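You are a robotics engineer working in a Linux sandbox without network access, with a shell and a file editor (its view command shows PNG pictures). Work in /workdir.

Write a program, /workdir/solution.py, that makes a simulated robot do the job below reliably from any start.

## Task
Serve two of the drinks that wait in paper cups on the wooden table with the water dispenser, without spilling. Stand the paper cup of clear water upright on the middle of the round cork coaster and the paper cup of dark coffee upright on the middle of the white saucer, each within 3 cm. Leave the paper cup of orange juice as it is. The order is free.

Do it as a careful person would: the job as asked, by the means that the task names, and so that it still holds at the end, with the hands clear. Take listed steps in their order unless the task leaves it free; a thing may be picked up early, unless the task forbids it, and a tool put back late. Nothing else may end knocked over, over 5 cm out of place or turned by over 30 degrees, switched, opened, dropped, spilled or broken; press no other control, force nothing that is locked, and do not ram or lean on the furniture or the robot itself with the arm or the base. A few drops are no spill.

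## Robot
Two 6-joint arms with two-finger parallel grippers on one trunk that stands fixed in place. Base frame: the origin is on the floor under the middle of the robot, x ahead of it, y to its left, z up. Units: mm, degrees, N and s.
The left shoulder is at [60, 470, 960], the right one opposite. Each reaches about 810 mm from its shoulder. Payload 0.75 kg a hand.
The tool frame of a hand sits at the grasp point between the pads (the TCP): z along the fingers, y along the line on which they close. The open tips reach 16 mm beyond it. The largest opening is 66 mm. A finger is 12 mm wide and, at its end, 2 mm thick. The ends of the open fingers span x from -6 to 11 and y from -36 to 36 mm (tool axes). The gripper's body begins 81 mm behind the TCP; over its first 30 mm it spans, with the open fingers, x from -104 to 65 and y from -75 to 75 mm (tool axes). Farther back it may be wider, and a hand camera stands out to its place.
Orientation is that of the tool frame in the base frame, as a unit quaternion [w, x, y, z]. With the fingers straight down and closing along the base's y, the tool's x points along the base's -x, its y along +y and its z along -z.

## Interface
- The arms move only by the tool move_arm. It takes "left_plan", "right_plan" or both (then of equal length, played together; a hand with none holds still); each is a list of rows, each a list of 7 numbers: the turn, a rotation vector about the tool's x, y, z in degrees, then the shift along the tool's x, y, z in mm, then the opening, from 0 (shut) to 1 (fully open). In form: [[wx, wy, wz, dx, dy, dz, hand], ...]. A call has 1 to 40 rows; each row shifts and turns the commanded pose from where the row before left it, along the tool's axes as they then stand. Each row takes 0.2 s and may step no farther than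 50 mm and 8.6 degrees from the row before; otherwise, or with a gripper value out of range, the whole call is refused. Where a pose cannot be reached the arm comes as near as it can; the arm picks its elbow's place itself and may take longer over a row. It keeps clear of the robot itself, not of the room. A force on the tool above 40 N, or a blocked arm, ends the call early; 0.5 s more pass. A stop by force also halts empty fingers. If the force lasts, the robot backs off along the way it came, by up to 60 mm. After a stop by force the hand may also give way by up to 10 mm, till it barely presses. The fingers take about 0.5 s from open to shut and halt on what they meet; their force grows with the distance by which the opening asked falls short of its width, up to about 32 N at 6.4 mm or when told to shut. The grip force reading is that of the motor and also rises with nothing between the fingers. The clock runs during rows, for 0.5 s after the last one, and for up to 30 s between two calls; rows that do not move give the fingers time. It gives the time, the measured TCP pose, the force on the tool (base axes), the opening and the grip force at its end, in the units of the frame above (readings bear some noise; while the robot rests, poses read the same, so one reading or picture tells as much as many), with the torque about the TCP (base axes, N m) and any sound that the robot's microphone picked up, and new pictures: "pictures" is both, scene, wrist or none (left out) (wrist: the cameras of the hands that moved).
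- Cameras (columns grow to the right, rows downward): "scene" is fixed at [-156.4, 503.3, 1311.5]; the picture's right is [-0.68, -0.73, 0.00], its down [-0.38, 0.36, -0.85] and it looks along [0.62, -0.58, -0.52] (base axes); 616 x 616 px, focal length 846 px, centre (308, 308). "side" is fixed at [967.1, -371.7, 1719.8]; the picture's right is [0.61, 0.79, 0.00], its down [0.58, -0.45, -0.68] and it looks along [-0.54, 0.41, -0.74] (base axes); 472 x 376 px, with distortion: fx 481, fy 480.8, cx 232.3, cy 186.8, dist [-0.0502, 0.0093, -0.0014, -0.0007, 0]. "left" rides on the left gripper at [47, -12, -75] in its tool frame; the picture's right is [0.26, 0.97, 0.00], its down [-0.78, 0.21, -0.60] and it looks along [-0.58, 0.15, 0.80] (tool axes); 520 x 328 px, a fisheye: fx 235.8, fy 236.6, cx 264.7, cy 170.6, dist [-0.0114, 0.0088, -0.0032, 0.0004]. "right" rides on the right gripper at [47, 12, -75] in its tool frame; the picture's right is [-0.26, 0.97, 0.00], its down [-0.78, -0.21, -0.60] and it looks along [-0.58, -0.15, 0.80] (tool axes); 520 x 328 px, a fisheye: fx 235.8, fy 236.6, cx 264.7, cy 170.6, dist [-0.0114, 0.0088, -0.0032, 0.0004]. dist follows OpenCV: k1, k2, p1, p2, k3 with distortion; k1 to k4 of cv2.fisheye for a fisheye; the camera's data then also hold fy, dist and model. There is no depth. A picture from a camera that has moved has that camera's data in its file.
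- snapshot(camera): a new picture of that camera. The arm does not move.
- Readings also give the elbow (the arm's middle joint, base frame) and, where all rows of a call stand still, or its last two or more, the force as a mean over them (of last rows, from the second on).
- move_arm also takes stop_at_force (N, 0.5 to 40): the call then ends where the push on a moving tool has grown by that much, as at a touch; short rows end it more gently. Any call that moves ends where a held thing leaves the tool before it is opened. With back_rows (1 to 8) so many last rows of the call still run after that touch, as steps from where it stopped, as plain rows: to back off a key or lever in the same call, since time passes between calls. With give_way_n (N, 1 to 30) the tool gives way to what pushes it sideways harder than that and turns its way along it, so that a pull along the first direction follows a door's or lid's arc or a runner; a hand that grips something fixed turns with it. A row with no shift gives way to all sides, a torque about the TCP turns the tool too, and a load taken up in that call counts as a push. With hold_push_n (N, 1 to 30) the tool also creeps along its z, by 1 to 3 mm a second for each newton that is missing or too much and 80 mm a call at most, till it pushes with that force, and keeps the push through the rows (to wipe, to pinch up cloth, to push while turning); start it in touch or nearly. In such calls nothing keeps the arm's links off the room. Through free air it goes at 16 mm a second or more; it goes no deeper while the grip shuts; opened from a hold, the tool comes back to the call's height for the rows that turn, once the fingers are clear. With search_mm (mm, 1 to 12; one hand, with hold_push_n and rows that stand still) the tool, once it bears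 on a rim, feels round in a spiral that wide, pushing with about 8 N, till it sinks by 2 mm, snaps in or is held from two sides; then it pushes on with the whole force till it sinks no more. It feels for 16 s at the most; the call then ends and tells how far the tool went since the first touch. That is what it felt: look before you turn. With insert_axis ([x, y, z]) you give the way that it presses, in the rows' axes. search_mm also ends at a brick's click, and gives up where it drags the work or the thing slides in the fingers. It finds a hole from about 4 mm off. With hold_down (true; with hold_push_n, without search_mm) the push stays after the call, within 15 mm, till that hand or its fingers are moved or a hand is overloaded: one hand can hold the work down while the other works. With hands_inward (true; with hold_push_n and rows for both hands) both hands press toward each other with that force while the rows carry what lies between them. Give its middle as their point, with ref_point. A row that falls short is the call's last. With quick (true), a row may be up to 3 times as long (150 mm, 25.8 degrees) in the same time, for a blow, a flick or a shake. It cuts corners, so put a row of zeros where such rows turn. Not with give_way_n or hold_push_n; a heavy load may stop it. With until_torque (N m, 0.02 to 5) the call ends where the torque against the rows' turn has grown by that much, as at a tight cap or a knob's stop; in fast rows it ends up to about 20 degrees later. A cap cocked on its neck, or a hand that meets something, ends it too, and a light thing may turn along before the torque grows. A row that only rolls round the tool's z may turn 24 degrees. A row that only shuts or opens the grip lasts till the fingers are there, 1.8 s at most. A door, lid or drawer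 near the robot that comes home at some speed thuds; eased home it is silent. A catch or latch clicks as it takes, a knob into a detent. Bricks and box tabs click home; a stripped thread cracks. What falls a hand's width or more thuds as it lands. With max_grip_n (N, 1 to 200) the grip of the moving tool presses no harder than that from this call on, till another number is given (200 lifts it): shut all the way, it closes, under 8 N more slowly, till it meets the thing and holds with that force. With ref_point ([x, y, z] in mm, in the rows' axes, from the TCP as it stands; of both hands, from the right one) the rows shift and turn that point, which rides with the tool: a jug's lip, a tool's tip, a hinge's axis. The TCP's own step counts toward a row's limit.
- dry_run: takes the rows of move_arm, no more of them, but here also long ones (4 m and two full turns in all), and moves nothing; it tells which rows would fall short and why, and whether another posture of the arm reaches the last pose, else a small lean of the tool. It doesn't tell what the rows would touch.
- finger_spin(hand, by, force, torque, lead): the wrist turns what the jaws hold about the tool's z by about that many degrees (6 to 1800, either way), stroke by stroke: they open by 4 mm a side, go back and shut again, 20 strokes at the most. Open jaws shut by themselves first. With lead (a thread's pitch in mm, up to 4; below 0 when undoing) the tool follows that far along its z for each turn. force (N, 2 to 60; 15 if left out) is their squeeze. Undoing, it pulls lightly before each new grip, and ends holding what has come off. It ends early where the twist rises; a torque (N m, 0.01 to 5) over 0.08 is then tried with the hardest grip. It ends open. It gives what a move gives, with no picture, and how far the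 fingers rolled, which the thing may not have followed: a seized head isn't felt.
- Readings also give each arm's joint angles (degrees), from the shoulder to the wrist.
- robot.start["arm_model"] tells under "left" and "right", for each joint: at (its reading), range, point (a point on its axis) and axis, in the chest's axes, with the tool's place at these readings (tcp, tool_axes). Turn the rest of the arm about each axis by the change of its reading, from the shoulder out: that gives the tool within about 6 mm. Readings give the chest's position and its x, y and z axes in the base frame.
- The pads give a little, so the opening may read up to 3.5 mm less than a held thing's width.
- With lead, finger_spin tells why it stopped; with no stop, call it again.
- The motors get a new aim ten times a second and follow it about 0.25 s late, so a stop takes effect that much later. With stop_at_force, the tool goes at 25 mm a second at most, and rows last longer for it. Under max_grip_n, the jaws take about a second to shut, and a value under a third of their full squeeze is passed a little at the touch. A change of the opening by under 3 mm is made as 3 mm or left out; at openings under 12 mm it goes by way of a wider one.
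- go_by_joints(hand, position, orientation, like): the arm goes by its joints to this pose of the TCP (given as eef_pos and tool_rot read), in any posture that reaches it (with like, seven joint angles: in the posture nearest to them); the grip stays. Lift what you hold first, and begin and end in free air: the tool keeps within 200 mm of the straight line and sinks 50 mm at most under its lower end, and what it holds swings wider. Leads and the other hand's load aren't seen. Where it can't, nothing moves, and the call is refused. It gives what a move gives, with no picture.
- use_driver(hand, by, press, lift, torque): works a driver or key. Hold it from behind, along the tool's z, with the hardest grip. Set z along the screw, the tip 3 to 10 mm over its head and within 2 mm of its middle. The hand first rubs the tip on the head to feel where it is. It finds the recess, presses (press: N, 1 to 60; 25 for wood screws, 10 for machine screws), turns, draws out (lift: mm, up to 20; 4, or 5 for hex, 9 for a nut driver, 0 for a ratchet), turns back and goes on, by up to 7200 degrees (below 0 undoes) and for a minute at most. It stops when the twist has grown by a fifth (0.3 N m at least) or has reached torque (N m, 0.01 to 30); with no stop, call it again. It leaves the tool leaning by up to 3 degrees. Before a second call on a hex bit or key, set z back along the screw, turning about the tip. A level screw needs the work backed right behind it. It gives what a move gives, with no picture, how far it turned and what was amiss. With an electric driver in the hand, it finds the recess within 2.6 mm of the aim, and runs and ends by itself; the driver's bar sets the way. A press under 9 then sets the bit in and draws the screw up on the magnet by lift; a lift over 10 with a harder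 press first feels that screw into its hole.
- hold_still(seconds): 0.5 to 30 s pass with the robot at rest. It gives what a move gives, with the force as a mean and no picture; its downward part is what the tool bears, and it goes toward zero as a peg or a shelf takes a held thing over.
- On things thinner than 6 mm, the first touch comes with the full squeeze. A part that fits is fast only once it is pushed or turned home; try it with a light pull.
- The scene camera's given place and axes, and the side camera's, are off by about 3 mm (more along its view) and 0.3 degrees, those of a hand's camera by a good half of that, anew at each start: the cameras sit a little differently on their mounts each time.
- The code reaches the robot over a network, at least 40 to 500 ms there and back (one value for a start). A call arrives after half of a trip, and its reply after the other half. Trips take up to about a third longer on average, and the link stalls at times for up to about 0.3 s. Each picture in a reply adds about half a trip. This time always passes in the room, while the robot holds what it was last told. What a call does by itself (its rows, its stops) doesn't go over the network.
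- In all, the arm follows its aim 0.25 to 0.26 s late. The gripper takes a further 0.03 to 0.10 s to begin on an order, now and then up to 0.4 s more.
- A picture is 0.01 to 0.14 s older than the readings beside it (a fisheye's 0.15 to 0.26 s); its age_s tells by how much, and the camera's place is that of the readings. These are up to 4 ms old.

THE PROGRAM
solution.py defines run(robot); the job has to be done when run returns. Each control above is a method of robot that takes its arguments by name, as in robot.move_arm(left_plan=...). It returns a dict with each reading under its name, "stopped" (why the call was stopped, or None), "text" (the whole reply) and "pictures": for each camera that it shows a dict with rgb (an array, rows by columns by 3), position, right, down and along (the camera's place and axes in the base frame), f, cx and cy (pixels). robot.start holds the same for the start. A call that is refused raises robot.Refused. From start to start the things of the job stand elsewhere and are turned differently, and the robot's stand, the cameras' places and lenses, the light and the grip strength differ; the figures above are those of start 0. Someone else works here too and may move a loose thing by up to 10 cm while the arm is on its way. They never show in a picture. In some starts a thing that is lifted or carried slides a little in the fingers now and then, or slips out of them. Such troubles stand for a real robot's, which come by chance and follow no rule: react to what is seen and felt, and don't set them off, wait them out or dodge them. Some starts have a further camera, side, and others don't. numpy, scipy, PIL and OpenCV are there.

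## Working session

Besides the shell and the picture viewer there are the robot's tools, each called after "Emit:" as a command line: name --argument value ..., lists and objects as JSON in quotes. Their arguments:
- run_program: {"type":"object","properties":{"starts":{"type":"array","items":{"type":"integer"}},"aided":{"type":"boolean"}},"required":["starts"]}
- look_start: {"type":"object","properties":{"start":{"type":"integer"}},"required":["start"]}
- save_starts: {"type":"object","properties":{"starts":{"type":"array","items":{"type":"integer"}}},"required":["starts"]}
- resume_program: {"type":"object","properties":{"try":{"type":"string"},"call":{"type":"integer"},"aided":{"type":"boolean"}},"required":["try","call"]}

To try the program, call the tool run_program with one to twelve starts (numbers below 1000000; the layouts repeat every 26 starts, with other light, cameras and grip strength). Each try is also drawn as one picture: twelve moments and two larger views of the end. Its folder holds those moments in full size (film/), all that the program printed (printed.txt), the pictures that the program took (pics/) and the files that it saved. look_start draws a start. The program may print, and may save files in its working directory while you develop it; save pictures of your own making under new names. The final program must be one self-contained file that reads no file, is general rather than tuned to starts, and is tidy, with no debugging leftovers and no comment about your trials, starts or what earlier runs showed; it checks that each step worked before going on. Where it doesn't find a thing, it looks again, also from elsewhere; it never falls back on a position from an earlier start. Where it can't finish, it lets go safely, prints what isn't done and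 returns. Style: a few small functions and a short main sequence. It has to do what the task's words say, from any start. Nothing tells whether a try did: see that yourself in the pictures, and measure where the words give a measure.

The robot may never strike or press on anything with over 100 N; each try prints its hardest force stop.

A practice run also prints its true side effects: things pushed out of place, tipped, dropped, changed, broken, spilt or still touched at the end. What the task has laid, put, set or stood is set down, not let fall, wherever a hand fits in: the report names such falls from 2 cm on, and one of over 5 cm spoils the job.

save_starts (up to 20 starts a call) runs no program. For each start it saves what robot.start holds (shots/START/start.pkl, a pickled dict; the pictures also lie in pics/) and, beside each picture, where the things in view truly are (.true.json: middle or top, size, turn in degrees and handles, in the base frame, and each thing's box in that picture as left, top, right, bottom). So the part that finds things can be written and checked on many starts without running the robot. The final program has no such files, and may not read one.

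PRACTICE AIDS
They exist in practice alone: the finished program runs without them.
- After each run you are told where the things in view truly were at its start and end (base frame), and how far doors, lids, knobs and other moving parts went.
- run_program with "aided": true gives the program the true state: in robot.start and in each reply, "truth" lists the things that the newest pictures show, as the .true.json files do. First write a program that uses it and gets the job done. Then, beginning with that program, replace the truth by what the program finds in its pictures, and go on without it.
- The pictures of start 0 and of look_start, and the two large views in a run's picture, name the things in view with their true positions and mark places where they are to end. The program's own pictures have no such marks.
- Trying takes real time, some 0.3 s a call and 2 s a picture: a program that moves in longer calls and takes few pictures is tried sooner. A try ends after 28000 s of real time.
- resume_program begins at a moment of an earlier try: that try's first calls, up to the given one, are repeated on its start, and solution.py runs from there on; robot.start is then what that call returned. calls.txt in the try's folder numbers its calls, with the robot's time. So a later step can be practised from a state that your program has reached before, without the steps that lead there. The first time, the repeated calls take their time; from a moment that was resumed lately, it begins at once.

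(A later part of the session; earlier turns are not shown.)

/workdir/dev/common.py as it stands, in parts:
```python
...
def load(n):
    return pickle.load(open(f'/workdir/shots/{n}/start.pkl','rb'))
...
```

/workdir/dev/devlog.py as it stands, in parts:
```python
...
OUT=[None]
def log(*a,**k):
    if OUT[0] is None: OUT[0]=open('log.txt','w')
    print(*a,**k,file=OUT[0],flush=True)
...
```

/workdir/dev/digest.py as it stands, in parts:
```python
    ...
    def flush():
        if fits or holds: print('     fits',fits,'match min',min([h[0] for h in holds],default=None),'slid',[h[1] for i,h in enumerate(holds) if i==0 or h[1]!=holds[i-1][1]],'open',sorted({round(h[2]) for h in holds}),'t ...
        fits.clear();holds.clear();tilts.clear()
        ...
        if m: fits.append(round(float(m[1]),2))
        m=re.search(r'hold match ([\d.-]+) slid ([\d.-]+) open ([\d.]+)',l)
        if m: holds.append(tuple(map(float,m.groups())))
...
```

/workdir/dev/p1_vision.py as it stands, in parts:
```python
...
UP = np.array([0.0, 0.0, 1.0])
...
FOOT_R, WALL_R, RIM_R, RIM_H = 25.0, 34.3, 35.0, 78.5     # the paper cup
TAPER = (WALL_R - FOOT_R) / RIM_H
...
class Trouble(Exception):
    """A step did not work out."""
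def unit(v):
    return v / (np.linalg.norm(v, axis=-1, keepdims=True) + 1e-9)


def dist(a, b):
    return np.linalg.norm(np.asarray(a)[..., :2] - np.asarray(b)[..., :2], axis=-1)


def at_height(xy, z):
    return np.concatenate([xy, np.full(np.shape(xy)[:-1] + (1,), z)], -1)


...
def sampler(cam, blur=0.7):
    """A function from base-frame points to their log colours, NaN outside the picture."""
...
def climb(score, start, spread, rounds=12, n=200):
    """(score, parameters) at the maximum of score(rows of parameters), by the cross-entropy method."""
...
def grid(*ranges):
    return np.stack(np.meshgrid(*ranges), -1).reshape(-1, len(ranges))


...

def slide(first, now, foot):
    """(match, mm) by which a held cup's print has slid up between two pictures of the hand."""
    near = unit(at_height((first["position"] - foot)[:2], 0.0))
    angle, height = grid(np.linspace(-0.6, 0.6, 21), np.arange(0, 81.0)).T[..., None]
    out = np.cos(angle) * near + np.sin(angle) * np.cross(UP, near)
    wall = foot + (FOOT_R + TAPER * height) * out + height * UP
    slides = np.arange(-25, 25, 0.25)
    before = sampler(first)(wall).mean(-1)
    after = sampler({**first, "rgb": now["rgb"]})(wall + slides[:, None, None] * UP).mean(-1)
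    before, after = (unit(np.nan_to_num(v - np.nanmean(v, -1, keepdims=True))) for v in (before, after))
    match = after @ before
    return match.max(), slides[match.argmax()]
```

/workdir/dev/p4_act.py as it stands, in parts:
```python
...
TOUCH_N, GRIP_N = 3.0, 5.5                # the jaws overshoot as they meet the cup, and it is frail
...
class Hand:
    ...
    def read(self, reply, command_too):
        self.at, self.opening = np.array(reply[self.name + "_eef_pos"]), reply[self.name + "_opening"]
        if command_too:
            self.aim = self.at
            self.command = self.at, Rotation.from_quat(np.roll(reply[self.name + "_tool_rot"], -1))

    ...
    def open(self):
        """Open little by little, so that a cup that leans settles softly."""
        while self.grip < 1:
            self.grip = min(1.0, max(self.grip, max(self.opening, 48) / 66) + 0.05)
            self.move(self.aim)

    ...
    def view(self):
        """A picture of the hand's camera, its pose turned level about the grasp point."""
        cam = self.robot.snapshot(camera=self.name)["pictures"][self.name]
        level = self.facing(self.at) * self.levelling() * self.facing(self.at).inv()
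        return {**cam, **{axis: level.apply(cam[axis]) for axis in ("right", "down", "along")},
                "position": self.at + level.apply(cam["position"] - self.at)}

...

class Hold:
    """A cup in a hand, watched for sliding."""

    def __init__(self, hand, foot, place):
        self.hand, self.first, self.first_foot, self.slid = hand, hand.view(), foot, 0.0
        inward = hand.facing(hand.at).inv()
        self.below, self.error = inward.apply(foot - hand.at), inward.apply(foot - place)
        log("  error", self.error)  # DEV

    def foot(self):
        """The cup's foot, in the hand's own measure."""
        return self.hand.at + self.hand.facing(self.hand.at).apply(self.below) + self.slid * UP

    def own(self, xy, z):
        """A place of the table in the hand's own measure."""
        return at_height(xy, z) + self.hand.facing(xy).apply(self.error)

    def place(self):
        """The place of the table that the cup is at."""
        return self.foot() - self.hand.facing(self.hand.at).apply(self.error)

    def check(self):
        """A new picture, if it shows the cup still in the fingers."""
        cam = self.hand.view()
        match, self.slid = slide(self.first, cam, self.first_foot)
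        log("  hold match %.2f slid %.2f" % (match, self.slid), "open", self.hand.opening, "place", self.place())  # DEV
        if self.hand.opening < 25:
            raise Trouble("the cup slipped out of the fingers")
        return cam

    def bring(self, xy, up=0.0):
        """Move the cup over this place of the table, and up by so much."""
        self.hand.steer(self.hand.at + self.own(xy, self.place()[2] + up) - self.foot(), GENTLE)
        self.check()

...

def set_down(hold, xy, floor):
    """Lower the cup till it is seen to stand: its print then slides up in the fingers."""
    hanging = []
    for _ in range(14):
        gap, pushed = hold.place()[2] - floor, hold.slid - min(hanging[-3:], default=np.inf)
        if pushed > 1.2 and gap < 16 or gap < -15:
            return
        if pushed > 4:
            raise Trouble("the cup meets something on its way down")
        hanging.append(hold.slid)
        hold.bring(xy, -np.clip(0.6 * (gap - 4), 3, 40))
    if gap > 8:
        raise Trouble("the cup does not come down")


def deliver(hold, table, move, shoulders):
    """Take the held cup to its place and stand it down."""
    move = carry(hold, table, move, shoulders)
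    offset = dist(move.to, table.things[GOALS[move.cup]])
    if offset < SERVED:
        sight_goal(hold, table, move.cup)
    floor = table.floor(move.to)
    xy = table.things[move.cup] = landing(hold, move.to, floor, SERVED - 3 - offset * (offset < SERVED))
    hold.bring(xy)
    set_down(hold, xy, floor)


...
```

View /workdir/runs/021_start43/film.png

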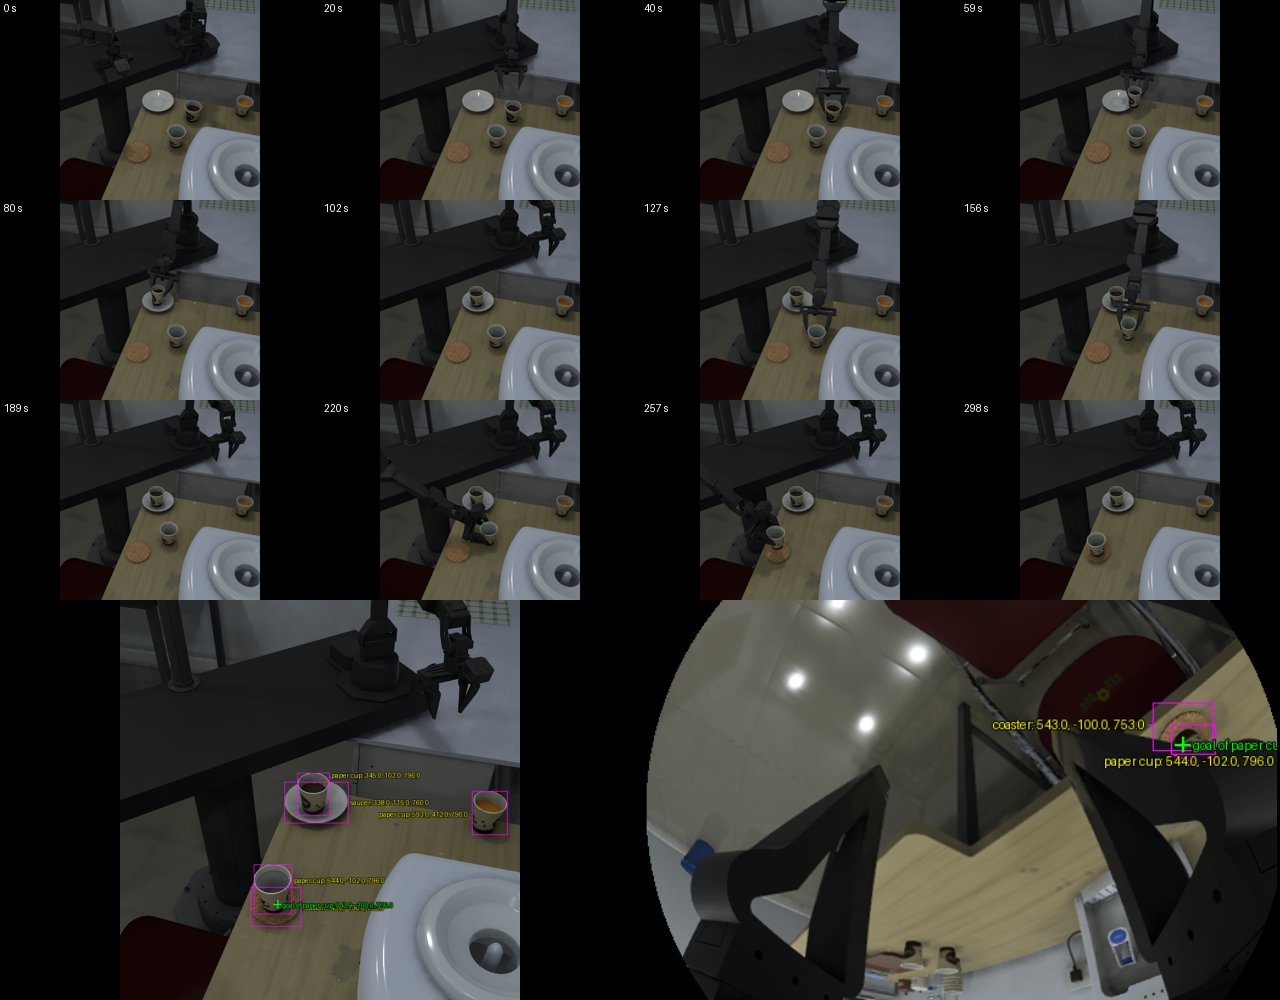

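```bash
cd /workdir; grep -n -B6 -A8 "slid 24.75" runs/021_start43/log.txt | cut -c1-230; echo; grep -n -B8 -A12 "slid 7.75" runs/021_start41/log.txt | cut -c1-230
```

```text
42-#35  hold match 0.43 slid -6.00 open 54.3 place [411.9 157.  792.7]
43-  look scene:#36        TRUE paper cup [420.0, 151.0, 833.0] tilt 8
44-    saucer [325.7 115.4] 0.75;    coaster [ 537.7 -101.3] 0.89;    juice [583.1 414.7] 0.88;    water [575.8  57.2] 0.74;
45-  look side:#37    saucer [332.3 119.2] 0.95;    coaster [539.2 -98.5] 0.73;    juice [588.  415.3] 0.65;    water [580.3  59.8] 0.57;
46-#38 t66.1 L 22 rows d [ 12.9 -92.4 -22. ] at [333.6 114.2 844.9] open 54.3 3.4 F [  5.5  -7.7 -12.9] j456 [  0.3 -20.   -2.7]  
47-        TRUE paper cup [334.0, 106.0, 835.0] tilt 8
48:#39  hold match 0.32 slid 24.75 open 54.3 place [326.4 116.1 825.9]
49-  look scene:#40        TRUE paper cup [334.0, 106.0, 836.0] tilt 8
50-    saucer [327.  116.1] 0.83;    coaster [ 537.7 -101.3] 0.9;    juice [583.  414.9] 0.88;    water [575.7  57.4] 0.75;    coffee [282.8 128. ] 0.46;
51-  look side:#41        TRUE paper cup [334.0, 107.0, 836.0] tilt 8
52-    saucer [332.4 119.6] 0.84;    coaster [539.2 -98.5] 0.74;    juice [587.9 415.5] 0.64;    water [580.3  59.7] 0.57;    coffee [317.3 145.3] 0.45;
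53:#42  hold match 0.32 slid 24.75 open 54.3 place [326.4 116.1 825.9]
54-  disc 0.40 seen-guess [-0.4  8.1 -0.9]
55-  nudge 0.0
56-#44 t71.2 L 4 rows d [-0.2  8.3  0.8] at [339.2 118.2 846. ] open 54.3 2.6 F [ 3.1 -8.  -8.5] j456 [ -0.3 -20.1  -2.2]  
57-        TRUE paper cup [339.0, 110.0, 837.0] tilt 9
58:#45  hold match 0.32 slid 24.75 open 54.3 place [325.7 114.9 827. ]
59-#46 t74.7 L 11 rows d [31.6  0.1 24.6] at [342.  117.1 818.9] open 54.3 3.9 F [-0.7  1.1  7.2] j456 [ -0.3 -27.7  -2.2]  
60-        TRUE paper cup [343.0, 109.0, 809.0] tilt 10
61-#47  hold match 0.43 slid -6.75 open 54.3 place [328.5 113.8 768.4]
62-#48 t76.7 L 4 rows d [ 5.2 -0.4  1.5] at [342.  117.2 814.9] open 54.3 3.4 F [-0.3 -1.5  5.1] j456 [ -0.3 -28.7  -2.2]  
63-        TRUE paper cup [343.0, 109.0, 805.0] tilt 10
64-#49  hold match 0.48 slid -7.00 open 54.3 place [328.5 113.9 764.2]
65-#50 t78.6 L 3 rows d [ 3.5 -0.4  0.3] at [341.8 118.1 813.1] open 54.3 3.1 F [ 4.7 -2.3  5.8] j456 [ -0.2 -29.5  -2.2]  
66-        TRUE paper cup [343.0, 110.0, 804.0] tilt 11

142-  look scene:#112        TRUE paper cup [489.0, -47.0, 828.0] tilt 7
143-    saucer [379.9  66. ] 0.99;    coaster [485.9 -38.8] 0.6;    coffee [537.  258.3] 0.86;
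144-  look side:#113        TRUE paper cup [489.0, -48.0, 828.0] tilt 7
145-    saucer [378.3  66.6] 0.55;    coaster [484.8 -43.6] 0.67;    coffee [531.5 261.6] 0.77;    juice [613.3 437.7] 0.7;
146-        TRUE paper cup [490.0, -48.0, 828.0] tilt 7
147-  nudge 0.0
148-#115 t159.6 L 3 rows d [-1.  -2.2  1.3] at [481.2 -50.2 844. ] open 54.0 3.5 F [-8.6 11.5 -3.6] j456 [-1.5  6.6  0.5]  
149-        TRUE paper cup [489.0, -50.0, 830.0] tilt 7
150:#116  hold match 0.62 slid 7.75 open 54.0 place [488.  -45.8 805.5]
151-#117 t162.2 L 8 rows d [22.7  0.2 15.1] at [482.5 -53.3 835.5] open 54.0 3.8 F [-1.5  2.4  4.9] j456 [-0.9  3.8  0.2]  
152-        TRUE paper cup [491.0, -53.0, 822.0] tilt 9
153-#118  hold match 0.66 slid -9.75 open 54.0 place [489.3 -48.9 779.5]
154-#119 t164.2 L 5 rows d [11.9  1.3  3.5] at [481.2 -52.4 827.5] open 54.0 3.2 F [ 3.3 -5.4  3.2] j456 [ 1.1  1.9 -2. ]  
155-        TRUE paper cup [490.0, -52.0, 814.0] tilt 9
156-#120  hold match 0.72 slid -11.75 open 54.0 place [488.  -48.  769.5]
157-#121 t166.0 L 4 rows d [6.1 1.9 1.3] at [479.7 -49.3 821.9] open 54.0 4.2 F [ 4.  -5.5  4.1] j456 [ 2.7  0.9 -3.6]  
158-        TRUE paper cup [489.0, -49.0, 808.0] tilt 9
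159-#122  hold match 0.77 slid -11.75 open 54.0 place [486.5 -44.9 763.9]
160-#123 t167.6 L 3 rows d [2.  1.1 2.4] at [480.9 -47.4 816.8] open 54.0 3.7 F [-1.3 -0.6  3.7] j456 [ 3.4  0.6 -4.4]  
161-        TRUE paper cup [490.0, -47.0, 803.0] tilt 9
162-#124  hold match 0.78 slid -11.75 open 54.0 place [487.7 -43.  758.8]
```

```bash
cd /workdir; cat dev/t_slip2.py; ls runs | tail -40; ls runs/020_start4*
```

```text
from p4_act import *
import pickle,glob,sys
np.set_printoptions(suppress=True,precision=2,linewidth=170)
def slide2(first, now, foot, lo, hi, ang, blur, hp):
    near = unit(at_height((first["position"] - foot)[:2], 0.0))
    A=np.linspace(-ang, ang, 21); Hh=np.arange(lo, hi*1.0)
    angle, height = grid(A, Hh).T[..., None]
    out = np.cos(angle) * near + np.sin(angle) * np.cross(UP, near)
    wall = foot + (FOOT_R + TAPER * height) * out + height * UP
    slides = np.arange(-25, 25, 0.25)
    before = sampler(first,blur)(wall).mean(-1)
    after = sampler({**first, "rgb": now["rgb"]},blur)(wall + slides[:, None, None] * UP).mean(-1)
    before, after = (unit(np.nan_to_num(v - np.nanmean(v, -1, keepdims=True))) for v in (before, after))
    match = after @ before
    return match.max(), slides[match.argmax()]
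D=[]
for d in sorted(glob.glob('../runs/019_*')):
    for r in pickle.load(open(d+'/recs.pkl','rb')):
        if r[0]=='first': _,first,foot,at=r; continue
        D.append((first,r[1],foot,r[2][2],r[3]))
for a in [(-3,45,.6,.7,0),(0,60,.6,.7,0),(0,81,.6,.7,0),(0,81,.8,1.5,0),(10,81,.8,1.5,0),(0,84,.4,1.5,0),(20,70,.8,1.5,0)]:
    E=np.array([(lambda m,s:(m,s-z))(*slide2(f,n,ft,*a)) for f,n,ft,z,t in D]); print(a,'match',E[:,0].min().round(2),'err',E[:,1].mean().round(1),E[:,1].std().round(1),E[:,1].min().round(1),E[:,1].max().round(1))
out=[]
for f,n,ft,z,t in sorted(D,key=lambda x:-x[4])[:9:3]+sorted(D,key=lambda x:x[3])[:1]:
    out.append(np.vstack([(255*(c['rgb'][:,80:440,::-1]/255.)**0.6).astype(np.uint8) for c in (f,n)]))
cv2.imwrite('../view/m.png',np.hstack(out))
009_start37
009_start38
010_start37
011_start32
011_start39
011_start40
011_start41
011_start42
011_start43
011_start44
011_start45
011_start46
011_start47
011_start48
011_start49
012_start32
013_start32
014_start32
014_start41
014_start43
015_start41
015_start43
016_start41
016_start43
017_start26
017_start36
017_start41
017_start43
018_start26
018_start36
018_start41
018_start43
019_start36
019_start41
019_start43
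020_start36
020_start43
021_start32
021_start41
021_start43
calls.txt
film
film.png
log.pkl
log.txt
pics
printed.txt
recs.pkl
solution.py
```

```bash
cd /workdir/dev; cat > t_slip3.py <<'E'
from p4_act import *
import pickle
out=[]
for d,ns in (('021_start43',(29,35,39,47)),('021_start41',(96,107,116,120))):
    C=pickle.load(open('../runs/%s/log.pkl'%d,'rb')); row=[]
    for n in ns:
        while 'left' not in C[n][2].get('pictures',{}): n+=1
        row.append((255*(C[n][2]['pictures']['left']['rgb'][:,90:430,::-1]/255.)**0.6).astype(np.uint8))
    out.append(np.hstack(row))
cv2.imwrite('../view/m.png',np.vstack(out))
E
python t_slip3.py
```

```text
(no output)
```

View /workdir/view/m.png

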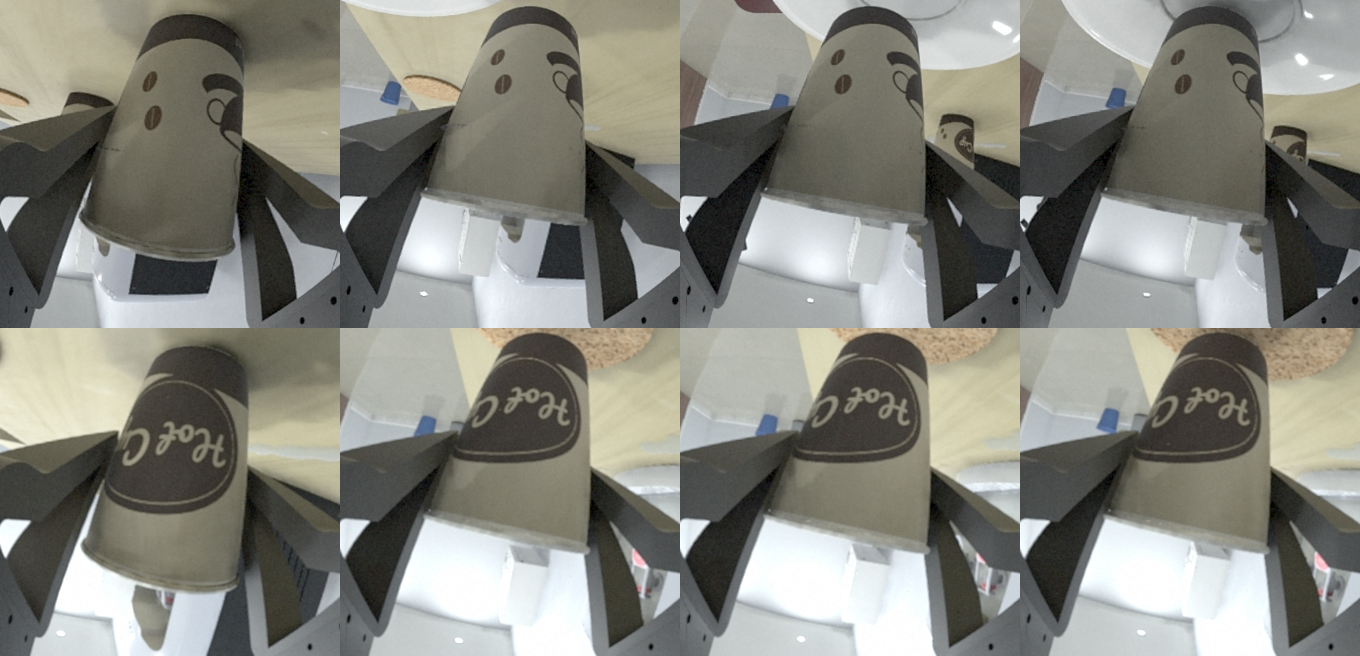

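```bash
cd /workdir/dev; cat > t_slip4.py <<'E'
from p4_act import *
import pickle,glob,sys,time
np.set_printoptions(suppress=True,precision=1,linewidth=170)
def slip(first, now, foot, pinch, lo=2, hi=70, ang=0.7, blur=1.0, dof=2):
    near = unit(at_height((first["position"] - foot)[:2], 0.0))
    pads = np.cross(UP, unit(at_height((pinch-SHO)[:2],0.0)))
    angle, height = grid(np.linspace(-ang, ang, 17), np.arange(lo, hi, 1.5)).T[..., None]
    wall = foot + (FOOT_R + TAPER * height) * (np.cos(angle) * near + np.sin(angle) * np.cross(UP, near)) + height * UP
    colours = sampler({**first, "rgb": now["rgb"]},blur)
    def pattern(v):
        v=v.mean(-1)
        return unit(np.nan_to_num(v - np.nanmean(v, -1, keepdims=True)))
    before = pattern(sampler(first,blur)(wall))
    def moved(points, rows):
        turns = Rotation.from_rotvec(np.radians(rows[:, 1:2]) * pads).as_matrix()
        return pinch + (points - pinch + rows[:, :1, None] * UP) @ turns.transpose(0, 2, 1) + (rows[:,2:3,None]*np.cross(pads,UP) if dof==3 else 0)
    def score(rows): return pattern(colours(moved(wall, rows))) @ before
    rows = grid(np.arange(-24, 13, 1.5), np.arange(-24, 25, 4.0),[0.])
    m, best = climb(score, rows[score(rows).argmax()], [1, 2,1.5], 8, 100)
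    return m, best, moved(np.array([foot+40*UP]), best[None])[0,0]-(foot+40*UP)
SHO=np.array([60,470.,0])
D=[]
for d in sorted(glob.glob('../runs/019_*')+glob.glob('../runs/018_*')):
    for r in pickle.load(open(d+'/recs.pkl','rb')):
        if r[0]=='first': _,first,foot,at=r; continue
        D.append((first,r[1],foot,at,r[2],r[3]))
print(len(D))
if __name__=='__main__':
  for a in [dict(),dict(dof=3),dict(hi=76),dict(hi=60),dict(ang=0.5),dict(ang=.9),dict(blur=2),dict(blur=2,dof=3)]:
    E=[];t0=time.time()
    for f,n,ft,at,d,t in D:
        m,b,dm=slip(f,n,ft,at,**a); fw=unit(at_height((at-SHO)[:2],0.)); E.append((m,dm@fw-d[0],dm[2]-d[2],abs(b[1])-t,t,b[1],d[0],d[2]))
    E=np.array(E); print(a,'%.2fs'%((time.time()-t0)/len(D)),'match %.2f'%E[:,0].min(),'mean',E[:,1:4].mean(0),'sd',E[:,1:4].std(0),'max',abs(E[:,1:4]).max(0))
    if not a: print(E[E[:,4]>7][::3])
E
python t_slip4.py
```

```text
Traceback (most recent call last):
  File "/workdir/dev/t_slip4.py", line 24, in <module>
    for r in pickle.load(open(d+'/recs.pkl','rb')):
                         ~~~~^^^^^^^^^^^^^^^^^^^^
FileNotFoundError: [Errno 2] No such file or directory: '../runs/018_start26/recs.pkl'
```

```bash
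cd /workdir/dev; sed -i "s#+glob.glob('../runs/018_\*')##" t_slip4.py; python t_slip4.py
```

```text
81
{} 0.15s match 0.70 mean [ 0.3  0.2 -0.2] sd [1.4 0.9 2.2] max [4.8 3.6 6. ]
[[  0.9   4.8  -1.2   3.2  10.  -13.2  -0.2 -11.8]
 [  0.8   1.8   0.   -0.5   8.   -7.5  -0.2  -2. ]
 [  0.9  -0.2   1.4  -5.1  18.   12.9  -2.2  -6.5]
 [  0.8   2.1   0.3   1.7   8.   -9.7  -0.   -5.4]
 [  0.9   0.1   1.9  -1.2   9.    7.8  -1.8  -7.4]
 [  0.8   1.3   0.7  -0.6   9.   -8.4   1.2  -7.1]]
{'dof': 3} 0.17s match 0.80 mean [ 1.5 -0.6 -0.9] sd [2.1 1.4 2. ] max [7.9 4.8 5.7]
{'hi': 76} 0.16s match 0.70 mean [ 0.2  0.2 -0.3] sd [1.4 0.9 2.2] max [4.8 3.6 5.9]
{'hi': 60} 0.12s match 0.73 mean [ 0.3  0.3 -0.2] sd [1.4 0.9 2.1] max [4.8 2.1 6.4]
{'ang': 0.5} 0.12s match 0.86 mean [ 0.3  0.1 -0.3] sd [1.4 0.9 1.9] max [4.4 2.2 5.4]
{'ang': 0.9} 0.13s match 0.47 mean [-0.3  1.  -1.3] sd [1.3 1.3 3. ] max [4.3 4.8 9.8]
{'blur': 2} 0.11s match 0.73 mean [ 0.3  0.3 -0.1] sd [1.5 0.9 2.2] max [4.7 2.1 6.7]
{'blur': 2, 'dof': 3} 0.12s match 0.82 mean [ 1.8 -0.7 -0.7] sd [2.2 1.5 2.1] max [8.5 5.3 5.8]
```

```bash
cd /workdir/dev && python - <<'E'
v=open('p1_vision.py').read()
v=v[:v.index("def slide(first")]+'''def slipped_foot(first, now, foot, pinch, pads):
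    """Where a held cup's foot is now in the hand's first picture, at the height of its lowest point.

    The print on its wall tells how far it has slid along its axis and swung about the line of the pads.
    """
    near = unit(at_height((first["position"] - foot)[:2], 0.0))
    angle, height = grid(np.linspace(-0.5, 0.5, 17), np.arange(2, 66, 1.5)).T[..., None]
    out = np.cos(angle) * near + np.sin(angle) * np.cross(UP, near)
    wall = foot + (FOOT_R + TAPER * height) * out + height * UP

    def moved(points, rows):
        swings = Rotation.from_rotvec(-rows[:, 1:] * pads, degrees=True).as_matrix()
        return pinch + (points - pinch + rows[:, :1, None] * UP) @ swings

    def pattern(colours):
        light = colours.mean(-1)
        return unit(np.nan_to_num(light - np.nanmean(light, -1, keepdims=True)))
    before, after = pattern(sampler(first, 1)(wall)), sampler({**first, "rgb": now["rgb"]}, 1)

    def score(rows):
        return pattern(after(moved(wall, rows))) @ before
    rows = grid(np.arange(-24, 13, 1.5), np.arange(-24, 25, 4.0))
    match, best = climb(score, rows[score(rows).argmax()], [1, 2], 10, 100)
    log("  slip match %.2f slide %.2f swing %.1f" % (match, *best), end=" ")  # DEV
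    return moved(foot, best[None])[0, 0] - FOOT_R * abs(np.sin(np.radians(best[1]))) * UP
'''
open('p1_vision.py','w').write(v)
p=open('p4_act.py').read()
old=p[p.index("class Hold"):p.index("    def own(self")]
new='''class Hold:
    """A cup in a hand, watched for sliding."""

    def __init__(self, hand, foot, place):
        self.hand, self.first, self.first_foot, self.pinch = hand, hand.view(), foot, hand.at
        inward = hand.facing(hand.at).inv()
        self.below, self.error = inward.apply(foot - hand.at), inward.apply(foot - place)
        log("  error", self.error)  # DEV

    def foot(self):
        """The cup's foot, in the hand's own measure."""
        return self.hand.at + self.hand.facing(self.hand.at).apply(self.below)

'''
p=p.replace(old,new)
old=p[p.index("    def check(self"):p.index("    def bring(self")]
new='''    def check(self):
        """See how the cup now hangs in the fingers; gives the picture."""
        if self.hand.opening < 25:
            raise Trouble("the cup slipped out of the fingers")
        cam, facing = self.hand.view(), self.hand.facing(self.pinch)
        foot = slipped_foot(self.first, cam, self.first_foot, self.pinch, facing.apply([0, 1, 0]))
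        self.below = facing.inv().apply(foot - self.pinch)
        log("below", self.below.round(2).tolist(), "open", self.hand.opening, "place", self.place())  # DEV
        return cam

'''
p=p.replace(old,new)
p=p.replace("hold.slid - min(hanging","hold.below[2] - min(hanging").replace("hanging.append(hold.slid)","hanging.append(hold.below[2])")
open('p4_act.py','w').write(p)
d=open('digest.py').read()
d=d.replace(r"r'hold match ([\d.-]+) slid ([\d.-]+) open ([\d.]+)'",r"r'slip match ([\d.-]+) slide ([\d.-]+) .* open ([\d.]+)'").replace("[h[1] for i,h in enumerate(holds) if i==0 or h[1]!=holds[i-1][1]]","[round(h[1],1) for i,h in enumerate(holds) if i==0 or abs(h[1]-holds[i-1][1])>0.4]")
open('digest.py','w').write(d)
E
cat > t_slip5.py <<'E'
"""Replay recorded holds through slipped_foot."""
import devlog; devlog.OUT[0]=open('/dev/null','w')
from p4_act import *
import pickle,sys,re
for d in sys.argv[1:]:
    C=pickle.load(open(d+'/log.pkl','rb')); L=open(d+'/log.txt').read(); hold=None; print(d)
    rel=[np.array(list(map(float,m.split()))) for m in re.findall(r'grasp rel \[([^\]]*)\]',L)]
    for name,k,r in C[1:]:
        if name=='move_arm':
            h='left' if 'left_plan' in k else 'right'; g=k[h+'_plan'][-1][-1]
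            if k.get('max_grip_n')==GRIP_N: hold='new'; o=[]
            elif g>0 and hold: print('  ',' '.join(o)); hold=None
        if name=='snapshot' and hold and k['camera']==h:
            cam=r['pictures'][h]; at=np.array(r[h+'_eef_pos']); sh=np.array([60,470 if h=='left' else -470]); F=Rotation.from_rotvec(np.arctan2(*(at[:2]-sh)[::-1])*UP)
            T=[t for t in r['truth'] if t['name']=='paper cup' and 'centre' in t]; t=min(T,key=lambda t:dist(t['centre'],at))
            if hold=='new': first,pinch,F0=cam,at,F; foot=at-F.apply(rel.pop(0)); hold='on'; continue
            f=slipped_foot(first,cam,foot,pinch,F0.apply([0,1,0]))
            o.append('%.1f(%d/%d)'%(f[2]-foot[2],t['centre'][2]-790,t.get('tilt',-1)))
E
python t_slip5.py ../runs/021_*
```

```text
../runs/021_start32Traceback (most recent call last):
  File "/workdir/dev/t_slip5.py", line 14, in <module>
    cam=r['pictures'][h]; at=np.array(r[h+'_eef_pos']); sh=np.array([60,470 if h=='left' else -470]); F=Rotation.from_rotvec(np.arctan2(*(at[:2]-sh)[::-1])*UP)
                                      ~^^^^^^^^^^^^^^
KeyError: 'right_eef_pos'
```

```bash
cd /workdir/dev; sed -i "s/g=k\[h+'_plan'\]\[-1\]\[-1\]/g=k[h+'_plan'][-1][-1]; at=np.array(r[h+'_eef_pos'])/; s/ at=np.array(r\[h+'_eef_pos'\]); sh=/ sh=/" t_slip5.py; python t_slip5.py ../runs/021_*
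```

```text
../runs/021_start32
   -0.0(25/0) -0.0(31/0) -0.1(42/1) -0.1(48/1) -0.1(48/1) -0.2(49/1) -0.1(50/3) -0.1(28/3) -0.1(17/3) -0.1(13/3) -0.1(7/3) -0.7(6/1) -1.0(6/1) -1.1(6/1)
   -0.2(37/1) -0.2(44/1) -0.2(50/1) -0.2(51/1) -0.2(51/1) -0.2(51/1) -0.2(38/2) -0.2(21/2) -0.2(15/2) -0.2(9/2) 0.0(7/1) 0.1(6/0)
../runs/021_start41
   -0.5(29/0) -0.7(41/1) -0.7(41/1) -0.6(20/1) -0.5(10/1) -0.5(6/1) -0.4(3/1) -0.4(0/1) -0.8(0/0) -1.0(0/0) -1.1(0/0) -1.2(0/0) 1.7(0/0)
   -0.1(26/0) -0.1(32/0) -13.1(28/7) -13.1(32/7) -13.1(36/7) -13.1(37/7) -13.1(40/7) -13.1(32/9) -13.1(24/9) -13.2(18/9) -13.1(13/9) -13.0(9/8) -11.2(8/5)
   -0.4(30/1) -0.2(33/1) -0.3(45/1) -0.2(47/1) -0.3(58/2) -0.2(58/2) -0.3(58/2) -0.2(33/2) -0.1(22/3) -0.0(16/3) -0.0(12/2) 0.0(7/2) 0.1(6/0) 0.9(6/0)
../runs/021_start43
   -0.3(41/0) -0.3(47/0) -10.4(43/8) -10.5(45/8) -10.6(46/8) -10.6(47/9) -10.6(19/10) -10.7(15/10) -10.6(14/10) -10.7(10/10) -9.9(10/10) -7.3(9/9)
   -0.2(23/1) -0.3(32/1) -3.2(34/2) -3.2(34/2) -3.2(38/4) -3.2(30/5) -3.2(16/5) -3.2(7/4) -3.2(2/4) -3.7(0/1)
   -0.2(18/1) -0.3(31/1) -0.3(42/1) -0.5(50/1) -0.4(50/1) -0.5(51/1) -0.6(51/3) -0.6(27/3) -0.7(15/3) -0.6(9/3) -0.1(6/1) -1.0(6/1) -0.8(6/1) -1.3(6/0) 1.4(6/0)
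```

```bash
cd /workdir/dev; sed -e "s#devlog.OUT\[0\]=open('/dev/null','w')#import io; devlog.OUT[0]=io.StringIO()#" -e "s#o.append('%.1f(%d/%d)'%(f\[2\]-foot\[2\],#o.append('%s,%s(%d/%d)'%(*devlog.OUT[0].getvalue().split()[-3::2],#" -e "s#' '.join(o)#' '.join(o[-9:])#" t_slip5.py > t_slip6.py; python t_slip6.py ../runs/021_*; grep -n "rows d" ../runs/021_start41/log.txt | sed -n 22,36p | cut -c1-150
```

```text
../runs/021_start32
   -0.03,-0.4(49/1) -0.00,-0.4(50/3) -0.01,-0.3(28/3) -0.01,-0.3(17/3) -0.01,-0.3(13/3) -0.01,-0.3(7/3) 0.58,2.5(6/1) 0.91,3.7(6/1) 1.04,4.1(6/1)
   0.21,-1.3(51/1) 0.21,-1.3(51/1) 0.21,-1.2(51/1) 0.16,-1.1(38/2) 0.11,-1.0(21/2) 0.10,-1.0(15/2) 0.13,-1.0(9/2) 0.18,-0.4(7/1) 0.98,1.7(6/0)
../runs/021_start41
   -0.20,0.5(10/1) -0.20,0.5(6/1) -0.19,0.4(3/1) -0.08,0.7(0/1) 0.11,1.8(0/0) 0.24,2.4(0/0) 0.48,3.1(0/0) 0.69,3.8(0/0) 4.50,5.5(0/0)
   -11.59,-5.0(36/7) -11.56,-5.0(37/7) -11.61,-4.9(40/7) -11.57,-5.1(32/9) -11.61,-5.0(24/9) -11.64,-4.9(18/9) -11.63,-4.9(13/9) -11.55,-4.6(9/8) -10.73,-1.4(8/5)
   -0.12,0.1(58/2) -0.16,0.3(58/2) -0.10,0.2(33/2) -0.06,0.2(22/3) -0.01,-0.0(16/3) 0.06,-0.2(12/2) 0.10,-0.2(7/2) 0.94,1.8(6/0) 2.86,4.3(6/0)
../runs/021_start43
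   -8.94,-5.0(45/8) -8.98,-5.1(46/8) -8.97,-5.2(47/9) -8.93,-5.5(19/10) -8.95,-5.7(15/10) -8.92,-5.6(14/10) -8.93,-5.7(10/10) -8.45,-4.6(10/10) -6.22,-3.2(9/9)
   -0.26,0.2(32/1) -3.10,-0.2(34/2) -3.09,-0.2(34/2) -3.12,-0.1(38/4) -3.09,-0.2(30/5) -3.09,-0.3(16/5) -3.08,-0.3(7/4) -3.03,-0.4(2/4) -2.32,2.9(0/1)
   -0.24,-0.8(51/3) -0.23,-1.0(27/3) -0.20,-1.3(15/3) -0.20,-1.2(9/3) 0.00,0.3(6/1) 0.36,3.0(6/1) 0.40,2.8(6/1) 0.41,3.8(6/0) 2.63,2.7(6/0)
63:#50 t70.2 L 3 rows d [2.6 0.3 1.5] at [529.5 251.7 794.5] open 52.5 4.0 F [-9.4  3.6  7.8] j456 [  1.  -25.1  -1.4]  
66:#52 t71.8 L 3 rows d [3.3 0.5 0.5] at [530.4 251.5 794.5] open 52.5 3.9 F [-7.2  2.4  8.1] j456 [  0.9 -25.6  -1.4]  
69:#54 t73.4 L 3 rows d [ 3.8  0.3 -0.2] at [530.9 251.2 794.1] open 52.5 3.7 F [ 1.6 -2.2  7.5] j456 [  0.7 -26.4  -1.4]  
71:#56 t75.0 L 3 rows d [ 4.2  0.3 -0.7] at [530.8 251.1 793.9] open 52.5 4.2 F [ 5.2 -4.4  6.3] j456 [  0.6 -27.4  -1.2]  
73:#58 t77.1 L 3 rows d [ 4.2  0.5 -0.6] at [527.9 252.7 790.3] open 51.9 3.2 F [ 2.7 -2.3  4.7] j456 [ -0.6 -28.2  -0.4]  
76:#60 t79.5 L 3 rows d [0. 0. 0.] at [527.7 252.8 789.8] open 55.4 1.4 F [-1.9  0.3  0.3] j456 [ -0.7 -28.1  -0.4]  
77:#61 t80.8 L 3 rows d [0. 0. 0.] at [527.3 252.7 789.1] open 58.6 0.6 F [ 0.   0.9 -2.2] j456 [ -0.6 -27.9  -0.4]  
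78:#62 t82.1 L 3 rows d [0. 0. 0.] at [528.  252.3 790.3] open 61.5 0.0 F [ 1.7 -1.2  1.3] j456 [ -0.8 -28.3  -0.3]  
79:#63 t83.4 L 3 rows d [0. 0. 0.] at [527.8 252.4 790. ] open 65.5 0.0 F [-2.1  0.9  0.3] j456 [ -0.8 -28.2  -0.3]  
80:#64 t84.7 L 3 rows d [0. 0. 0.] at [527.8 252.4 790. ] open 65.5 0.1 F [-1.7  0.9  0.6] j456 [ -0.8 -28.1  -0.3]  
81:#65 t86.2 L 4 rows d [-8.1  0.1 -5.8] at [522.5 255.8 783.9] open 65.5 0.2 F [ 6.6 -4.1 -7.6] j456 [ -0.2 -27.   -0.6]  
82:#66 t91.4 L 23 rows d [   4.9   -0.1 -182.5] at [389.2 318.1 893.4] open 65.5 0.1 F [12.2 -4.8 -9.5] j456 [ -0.7 -20.1  -0.2]  
83:#67 t92.9 L 4 rows d [-40.5   0.4 -28.9] at [384.6 320.5 936.6] open 65.5 0.0 F [ -1.5   1.  -12.8] j456 [-1.7 -6.1  0.9]  
84:#68 t95.1 L 0 rows d [0. 0. 0.] at [420.4 405.3 974.5] open 65.5 0.1 F [-14.1   1.6  -5.5] j456 [-0.2 63.3 -0.1]  
88:#71 t102.2 L 22 rows d [-104.2 -204.2  106. ] at [472.9 160.7 940.6] open 65.5 0.0 F [-11.2   8.4   1.5] j456 [-0.5 -2.4  0.4]  
```

```bash
cd /workdir/dev && python - <<'E'
v=open('p1_vision.py').read()
v=v.replace(" - FOOT_R * abs(np.sin(np.radians(best[1]))) * UP\n","\n").replace("Where a held cup's foot is now in the hand's first picture, at the height of its lowest point.","Where a held cup's foot has got to, with the hand as it stood in its first picture.")
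open('p1_vision.py','w').write(v)
p=open('p4_act.py').read()
old=p[p.index("def set_down"):p.index("def deliver")]
new='''def set_down(hold, xy, floor):
    """Lower the cup till it is seen to stand: it then shifts in the fingers, other than downward."""
    hanging = [hold.below]
    for _ in range(14):
        hold.bring(xy, -np.clip(0.6 * (hold.place()[2] - floor - 4), 3, 40))
        gap, shift = hold.place()[2] - floor, hold.below - hanging[-3:][0]
        if shift[2] < -1:
            hanging.clear()
        elif np.linalg.norm(shift) > 1.3 and gap < 14 or gap < -15:
            return
        elif shift[2] > 4:
            raise Trouble("the cup meets something on its way down")
        hanging.append(hold.below)
    if gap > 8:
        raise Trouble("the cup does not come down")


'''
p=p.replace(old,new)
open('p4_act.py','w').write(p)
E
cat t_touch.py
```

```text
import sys,re
for d in sys.argv[1:]:
    seq=[];z=None;op=66
    for l in open(d+'/log.txt'):
        l=re.sub(' +',' ',l)
        m=re.search(r'open ([\d.]+) [\d.]+ F',l)
        if m:
            if float(m[1])>60 and op<60: print(d[-9:],' '.join('%s/%s/%s'%s for s in seq[-6:])); seq=[]
            op=float(m[1])
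        m=re.search(r'TRUE.*paper cup \[[^,]*,[^,]*, ([\d.]+)\]',l)
        if m: z=int(float(m[1]))-790
        m=re.search(r'slid ([\d.-]+) open [\d.]+ place \[ ?[\d.-]+ [\d.-]+ ([\d.]+) ?\]',l)
        if m: seq.append((z,round(float(m[2])-750),float(m[1])))
```

Emit:
run_program --starts '[41,43,26,36,37,38]' --aided true

```text
start 41: the program ran to its end; ended at 114 s after 85 calls; force stops 0; side effects: cup tipped; spilled 119 ml or g; cup was dropped, not set down; something was spilt; paper cup was let fall 5 cm into its place; picture: runs/022_start41/film.png
truly, at the start (base frame, mm): paper cup middle [593.0, 69.0, 790.0], turned 83.0 degrees; coaster top [488.0, -42.0, 756.0], turned 150.0 degrees; paper cup middle [481.0, 202.0, 790.0], turned 145.0 degrees; saucer top [381.0, 67.0, 756.0], turned 46.0 degrees; coaster middle [488.0, -42.0, 753.0], turned 150.0 degrees; saucer middle [381.0, 67.0, 760.0], turned 46.0 degrees; paper cup middle [619.0, 436.0, 790.0], turned -45.0 degrees; hot tap lever middle [798.0, -29.0, 913.0], turned to -0.0 degrees (shut 0.0, open 13.0)
truly, at the end (base frame, mm): paper cup middle [593.0, 69.0, 790.0], turned 83.0 degrees; coaster top [488.0, -42.0, 756.0], turned 150.0 degrees; paper cup middle [321.0, 164.0, 779.0], turned -146.0 degrees; saucer top [385.0, 60.0, 756.0], turned 43.0 degrees; paper cup middle [619.0, 436.0, 790.0], turned -45.0 degrees; saucer middle [385.0, 60.0, 760.0], turned 43.0 degrees; coaster middle [488.0, -42.0, 753.0], turned 150.0 degrees
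truly, parts that move: hot tap lever turns from 0 (shut) to 13 (open) degrees: -0 at the start, -0 to -0 on the way, -0 at the end; cold tap lever turns from 0 (shut) to 13 (open) degrees: -0 at the start, -0 to -0 on the way, -0 at the end
Not done: can't find the coffee.

start 43: the program ran to its end; ended at 288 s after 191 calls; force stops 0; side effects: something was spilt; picture: runs/022_start43/film.png
truly, at the start (base frame, mm): paper cup middle [584.0, 57.0, 790.0], turned 10.0 degrees; coaster top [543.0, -100.0, 756.0], turned 120.0 degrees; paper cup middle [503.0, 196.0, 790.0], turned -172.0 degrees; saucer top [338.0, 115.0, 756.0], turned -45.0 degrees; saucer middle [338.0, 115.0, 760.0], turned -45.0 degrees; coaster middle [543.0, -100.0, 753.0], turned 120.0 degrees; paper cup middle [593.0, 412.0, 790.0], turned -45.0 degrees
truly, at the end (base frame, mm): paper cup middle [549.0, -98.0, 796.0], turned -1.0 degrees; coaster top [543.0, -101.0, 756.0], turned 120.0 degrees; paper cup middle [337.0, 110.0, 796.0], turned 167.0 degrees; saucer top [338.0, 115.0, 756.0], turned -45.0 degrees; paper cup middle [593.0, 412.0, 790.0], turned -45.0 degrees; saucer middle [338.0, 115.0, 760.0], turned -45.0 degrees; coaster middle [543.0, -101.0, 753.0], turned 120.0 degrees
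truly, parts that move: hot tap lever turns from 0 (shut) to 13 (open) degrees: -0 at the start, -0 to -0 on the way, -0 at the end; cold tap lever turns from 0 (shut) to 13 (open) degrees: -0 at the start, -0 to -0 on the way, -0 at the end
The coffee is on the saucer.
The water is on the coaster.

start 26: the program ran to its end; ended at 139 s after 90 calls; force stops 0; side effects: cup tipped; spilled 119 ml or g; cup was dropped, not set down; something was spilt; picture: runs/022_start26/film.png
truly, at the start (base frame, mm): paper cup middle [543.0, 78.0, 790.0], turned -113.0 degrees; coaster top [471.0, -14.0, 756.0], turned 127.0 degrees; paper cup middle [441.0, 211.0, 790.0], turned 52.0 degrees; saucer top [302.0, 151.0, 756.0], turned -45.0 degrees; paper cup middle [556.0, 448.0, 790.0], turned -45.0 degrees; coaster middle [471.0, -14.0, 753.0], turned 127.0 degrees; saucer middle [302.0, 151.0, 760.0], turned -45.0 degrees
truly, at the end (base frame, mm): paper cup middle [543.0, 78.0, 790.0], turned -113.0 degrees; coaster top [471.0, -14.0, 756.0], turned 127.0 degrees; paper cup middle [361.0, 144.0, 29.0], turned -66.0 degrees; saucer top [302.0, 151.0, 756.0], turned -45.0 degrees; paper cup middle [556.0, 448.0, 790.0], turned -45.0 degrees; saucer middle [302.0, 151.0, 760.0], turned -45.0 degrees; coaster middle [471.0, -14.0, 753.0], turned 127.0 degrees
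truly, parts that move: hot tap lever turns from 0 (shut) to 13 (open) degrees: -0 at the start, -0 to -0 on the way, -0 at the end; cold tap lever turns from 0 (shut) to 13 (open) degrees: -0 at the start, -0 to -0 on the way, -0 at the end
Not done: can't find the coffee.

start 36: the program ran to its end; ended at 253 s after 191 calls; force stops 0; side effects: none; picture: runs/022_start36/film.png
truly, at the start (base frame, mm): paper cup middle [592.0, 128.0, 790.0], turned -155.0 degrees; coaster top [512.0, -7.0, 756.0], turned -23.0 degrees; paper cup middle [525.0, 255.0, 790.0], turned -177.0 degrees; saucer top [420.0, 148.0, 756.0], turned 132.0 degrees; saucer middle [420.0, 148.0, 760.0], turned 132.0 degrees; coaster middle [512.0, -7.0, 753.0], turned -23.0 degrees; paper cup middle [656.0, 419.0, 790.0], turned -45.0 degrees
truly, at the end (base frame, mm): paper cup middle [533.0, -11.0, 796.0], turned -166.0 degrees; coaster top [512.0, -7.0, 756.0], turned -23.0 degrees; paper cup middle [424.0, 147.0, 796.0], turned 167.0 degrees; saucer top [420.0, 148.0, 756.0], turned 132.0 degrees; paper cup middle [656.0, 419.0, 790.0], turned -45.0 degrees; saucer middle [420.0, 148.0, 760.0], turned 132.0 degrees
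truly, parts that move: hot tap lever turns from 0 (shut) to 13 (open) degrees: -0 at the start, -0 to -0 on the way, -0 at the end; cold tap lever turns from 0 (shut) to 13 (open) degrees: -0 at the start, -0 to -0 on the way, -0 at the end
The coffee is on the saucer.
The water is on the coaster.

start 37: the program ran to its end; ended at 261 s after 181 calls; force stops 0; side effects: none; picture: runs/022_start37/film.png
truly, at the start (base frame, mm): paper cup middle [617.0, 95.0, 790.0], turned -143.0 degrees; coaster top [597.0, -66.0, 756.0], turned -41.0 degrees; paper cup middle [520.0, 274.0, 790.0], turned 159.0 degrees; saucer top [376.0, 157.0, 756.0], turned -64.0 degrees; coaster middle [597.0, -66.0, 753.0], turned -41.0 degrees; paper cup middle [661.0, 477.0, 790.0], turned -45.0 degrees; saucer middle [376.0, 157.0, 760.0], turned -64.0 degrees; hot tap lever middle [798.0, -29.0, 913.0], turned to -0.0 degrees (shut 0.0, open 13.0)
truly, at the end (base frame, mm): paper cup middle [600.0, -68.0, 796.0], turned -157.0 degrees; coaster top [597.0, -66.0, 756.0], turned -41.0 degrees; paper cup middle [370.0, 158.0, 796.0], turned 138.0 degrees; saucer top [376.0, 157.0, 756.0], turned -64.0 degrees; paper cup middle [661.0, 477.0, 790.0], turned -45.0 degrees; saucer middle [376.0, 157.0, 760.0], turned -64.0 degrees; coaster middle [597.0, -66.0, 753.0], turned -41.0 degrees
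truly, parts that move: hot tap lever turns from 0 (shut) to 13 (open) degrees: -0 at the start, -0 to -0 on the way, -0 at the end; cold tap lever turns from 0 (shut) to 13 (open) degrees: -0 at the start, -0 to -0 on the way, -0 at the end
The coffee is on the saucer.
The water is on the coaster.

start 38: the program ran to its end; ended at 246 s after 182 calls; force stops 0; side effects: none; picture: runs/022_start38/film.png
truly, at the start (base frame, mm): paper cup middle [614.0, 61.0, 790.0], turned -17.0 degrees; coaster top [579.0, -99.0, 756.0], turned 144.0 degrees; paper cup middle [537.0, 221.0, 790.0], turned 152.0 degrees; saucer top [440.0, 113.0, 756.0], turned 54.0 degrees; saucer middle [440.0, 113.0, 760.0], turned 54.0 degrees; coaster middle [579.0, -99.0, 753.0], turned 144.0 degrees; paper cup middle [653.0, 399.0, 790.0], turned -45.0 degrees
truly, at the end (base frame, mm): paper cup middle [581.0, -96.0, 796.0], turned -36.0 degrees; paper cup middle [439.0, 109.0, 796.0], turned 134.0 degrees; saucer top [440.0, 113.0, 756.0], turned 54.0 degrees; paper cup middle [653.0, 399.0, 790.0], turned -45.0 degrees; saucer middle [440.0, 113.0, 760.0], turned 54.0 degrees; coaster middle [579.0, -99.0, 753.0], turned 144.0 degrees
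truly, parts that move: hot tap lever turns from 0 (shut) to 13 (open) degrees: -0 at the start, -0 to -0 on the way, -0 at the end; cold tap lever turns from 0 (shut) to 13 (open) degrees: -0 at the start, -0 to -0 on the way, -0 at the end
The coffee is on the saucer.
The water is on the coaster.
```

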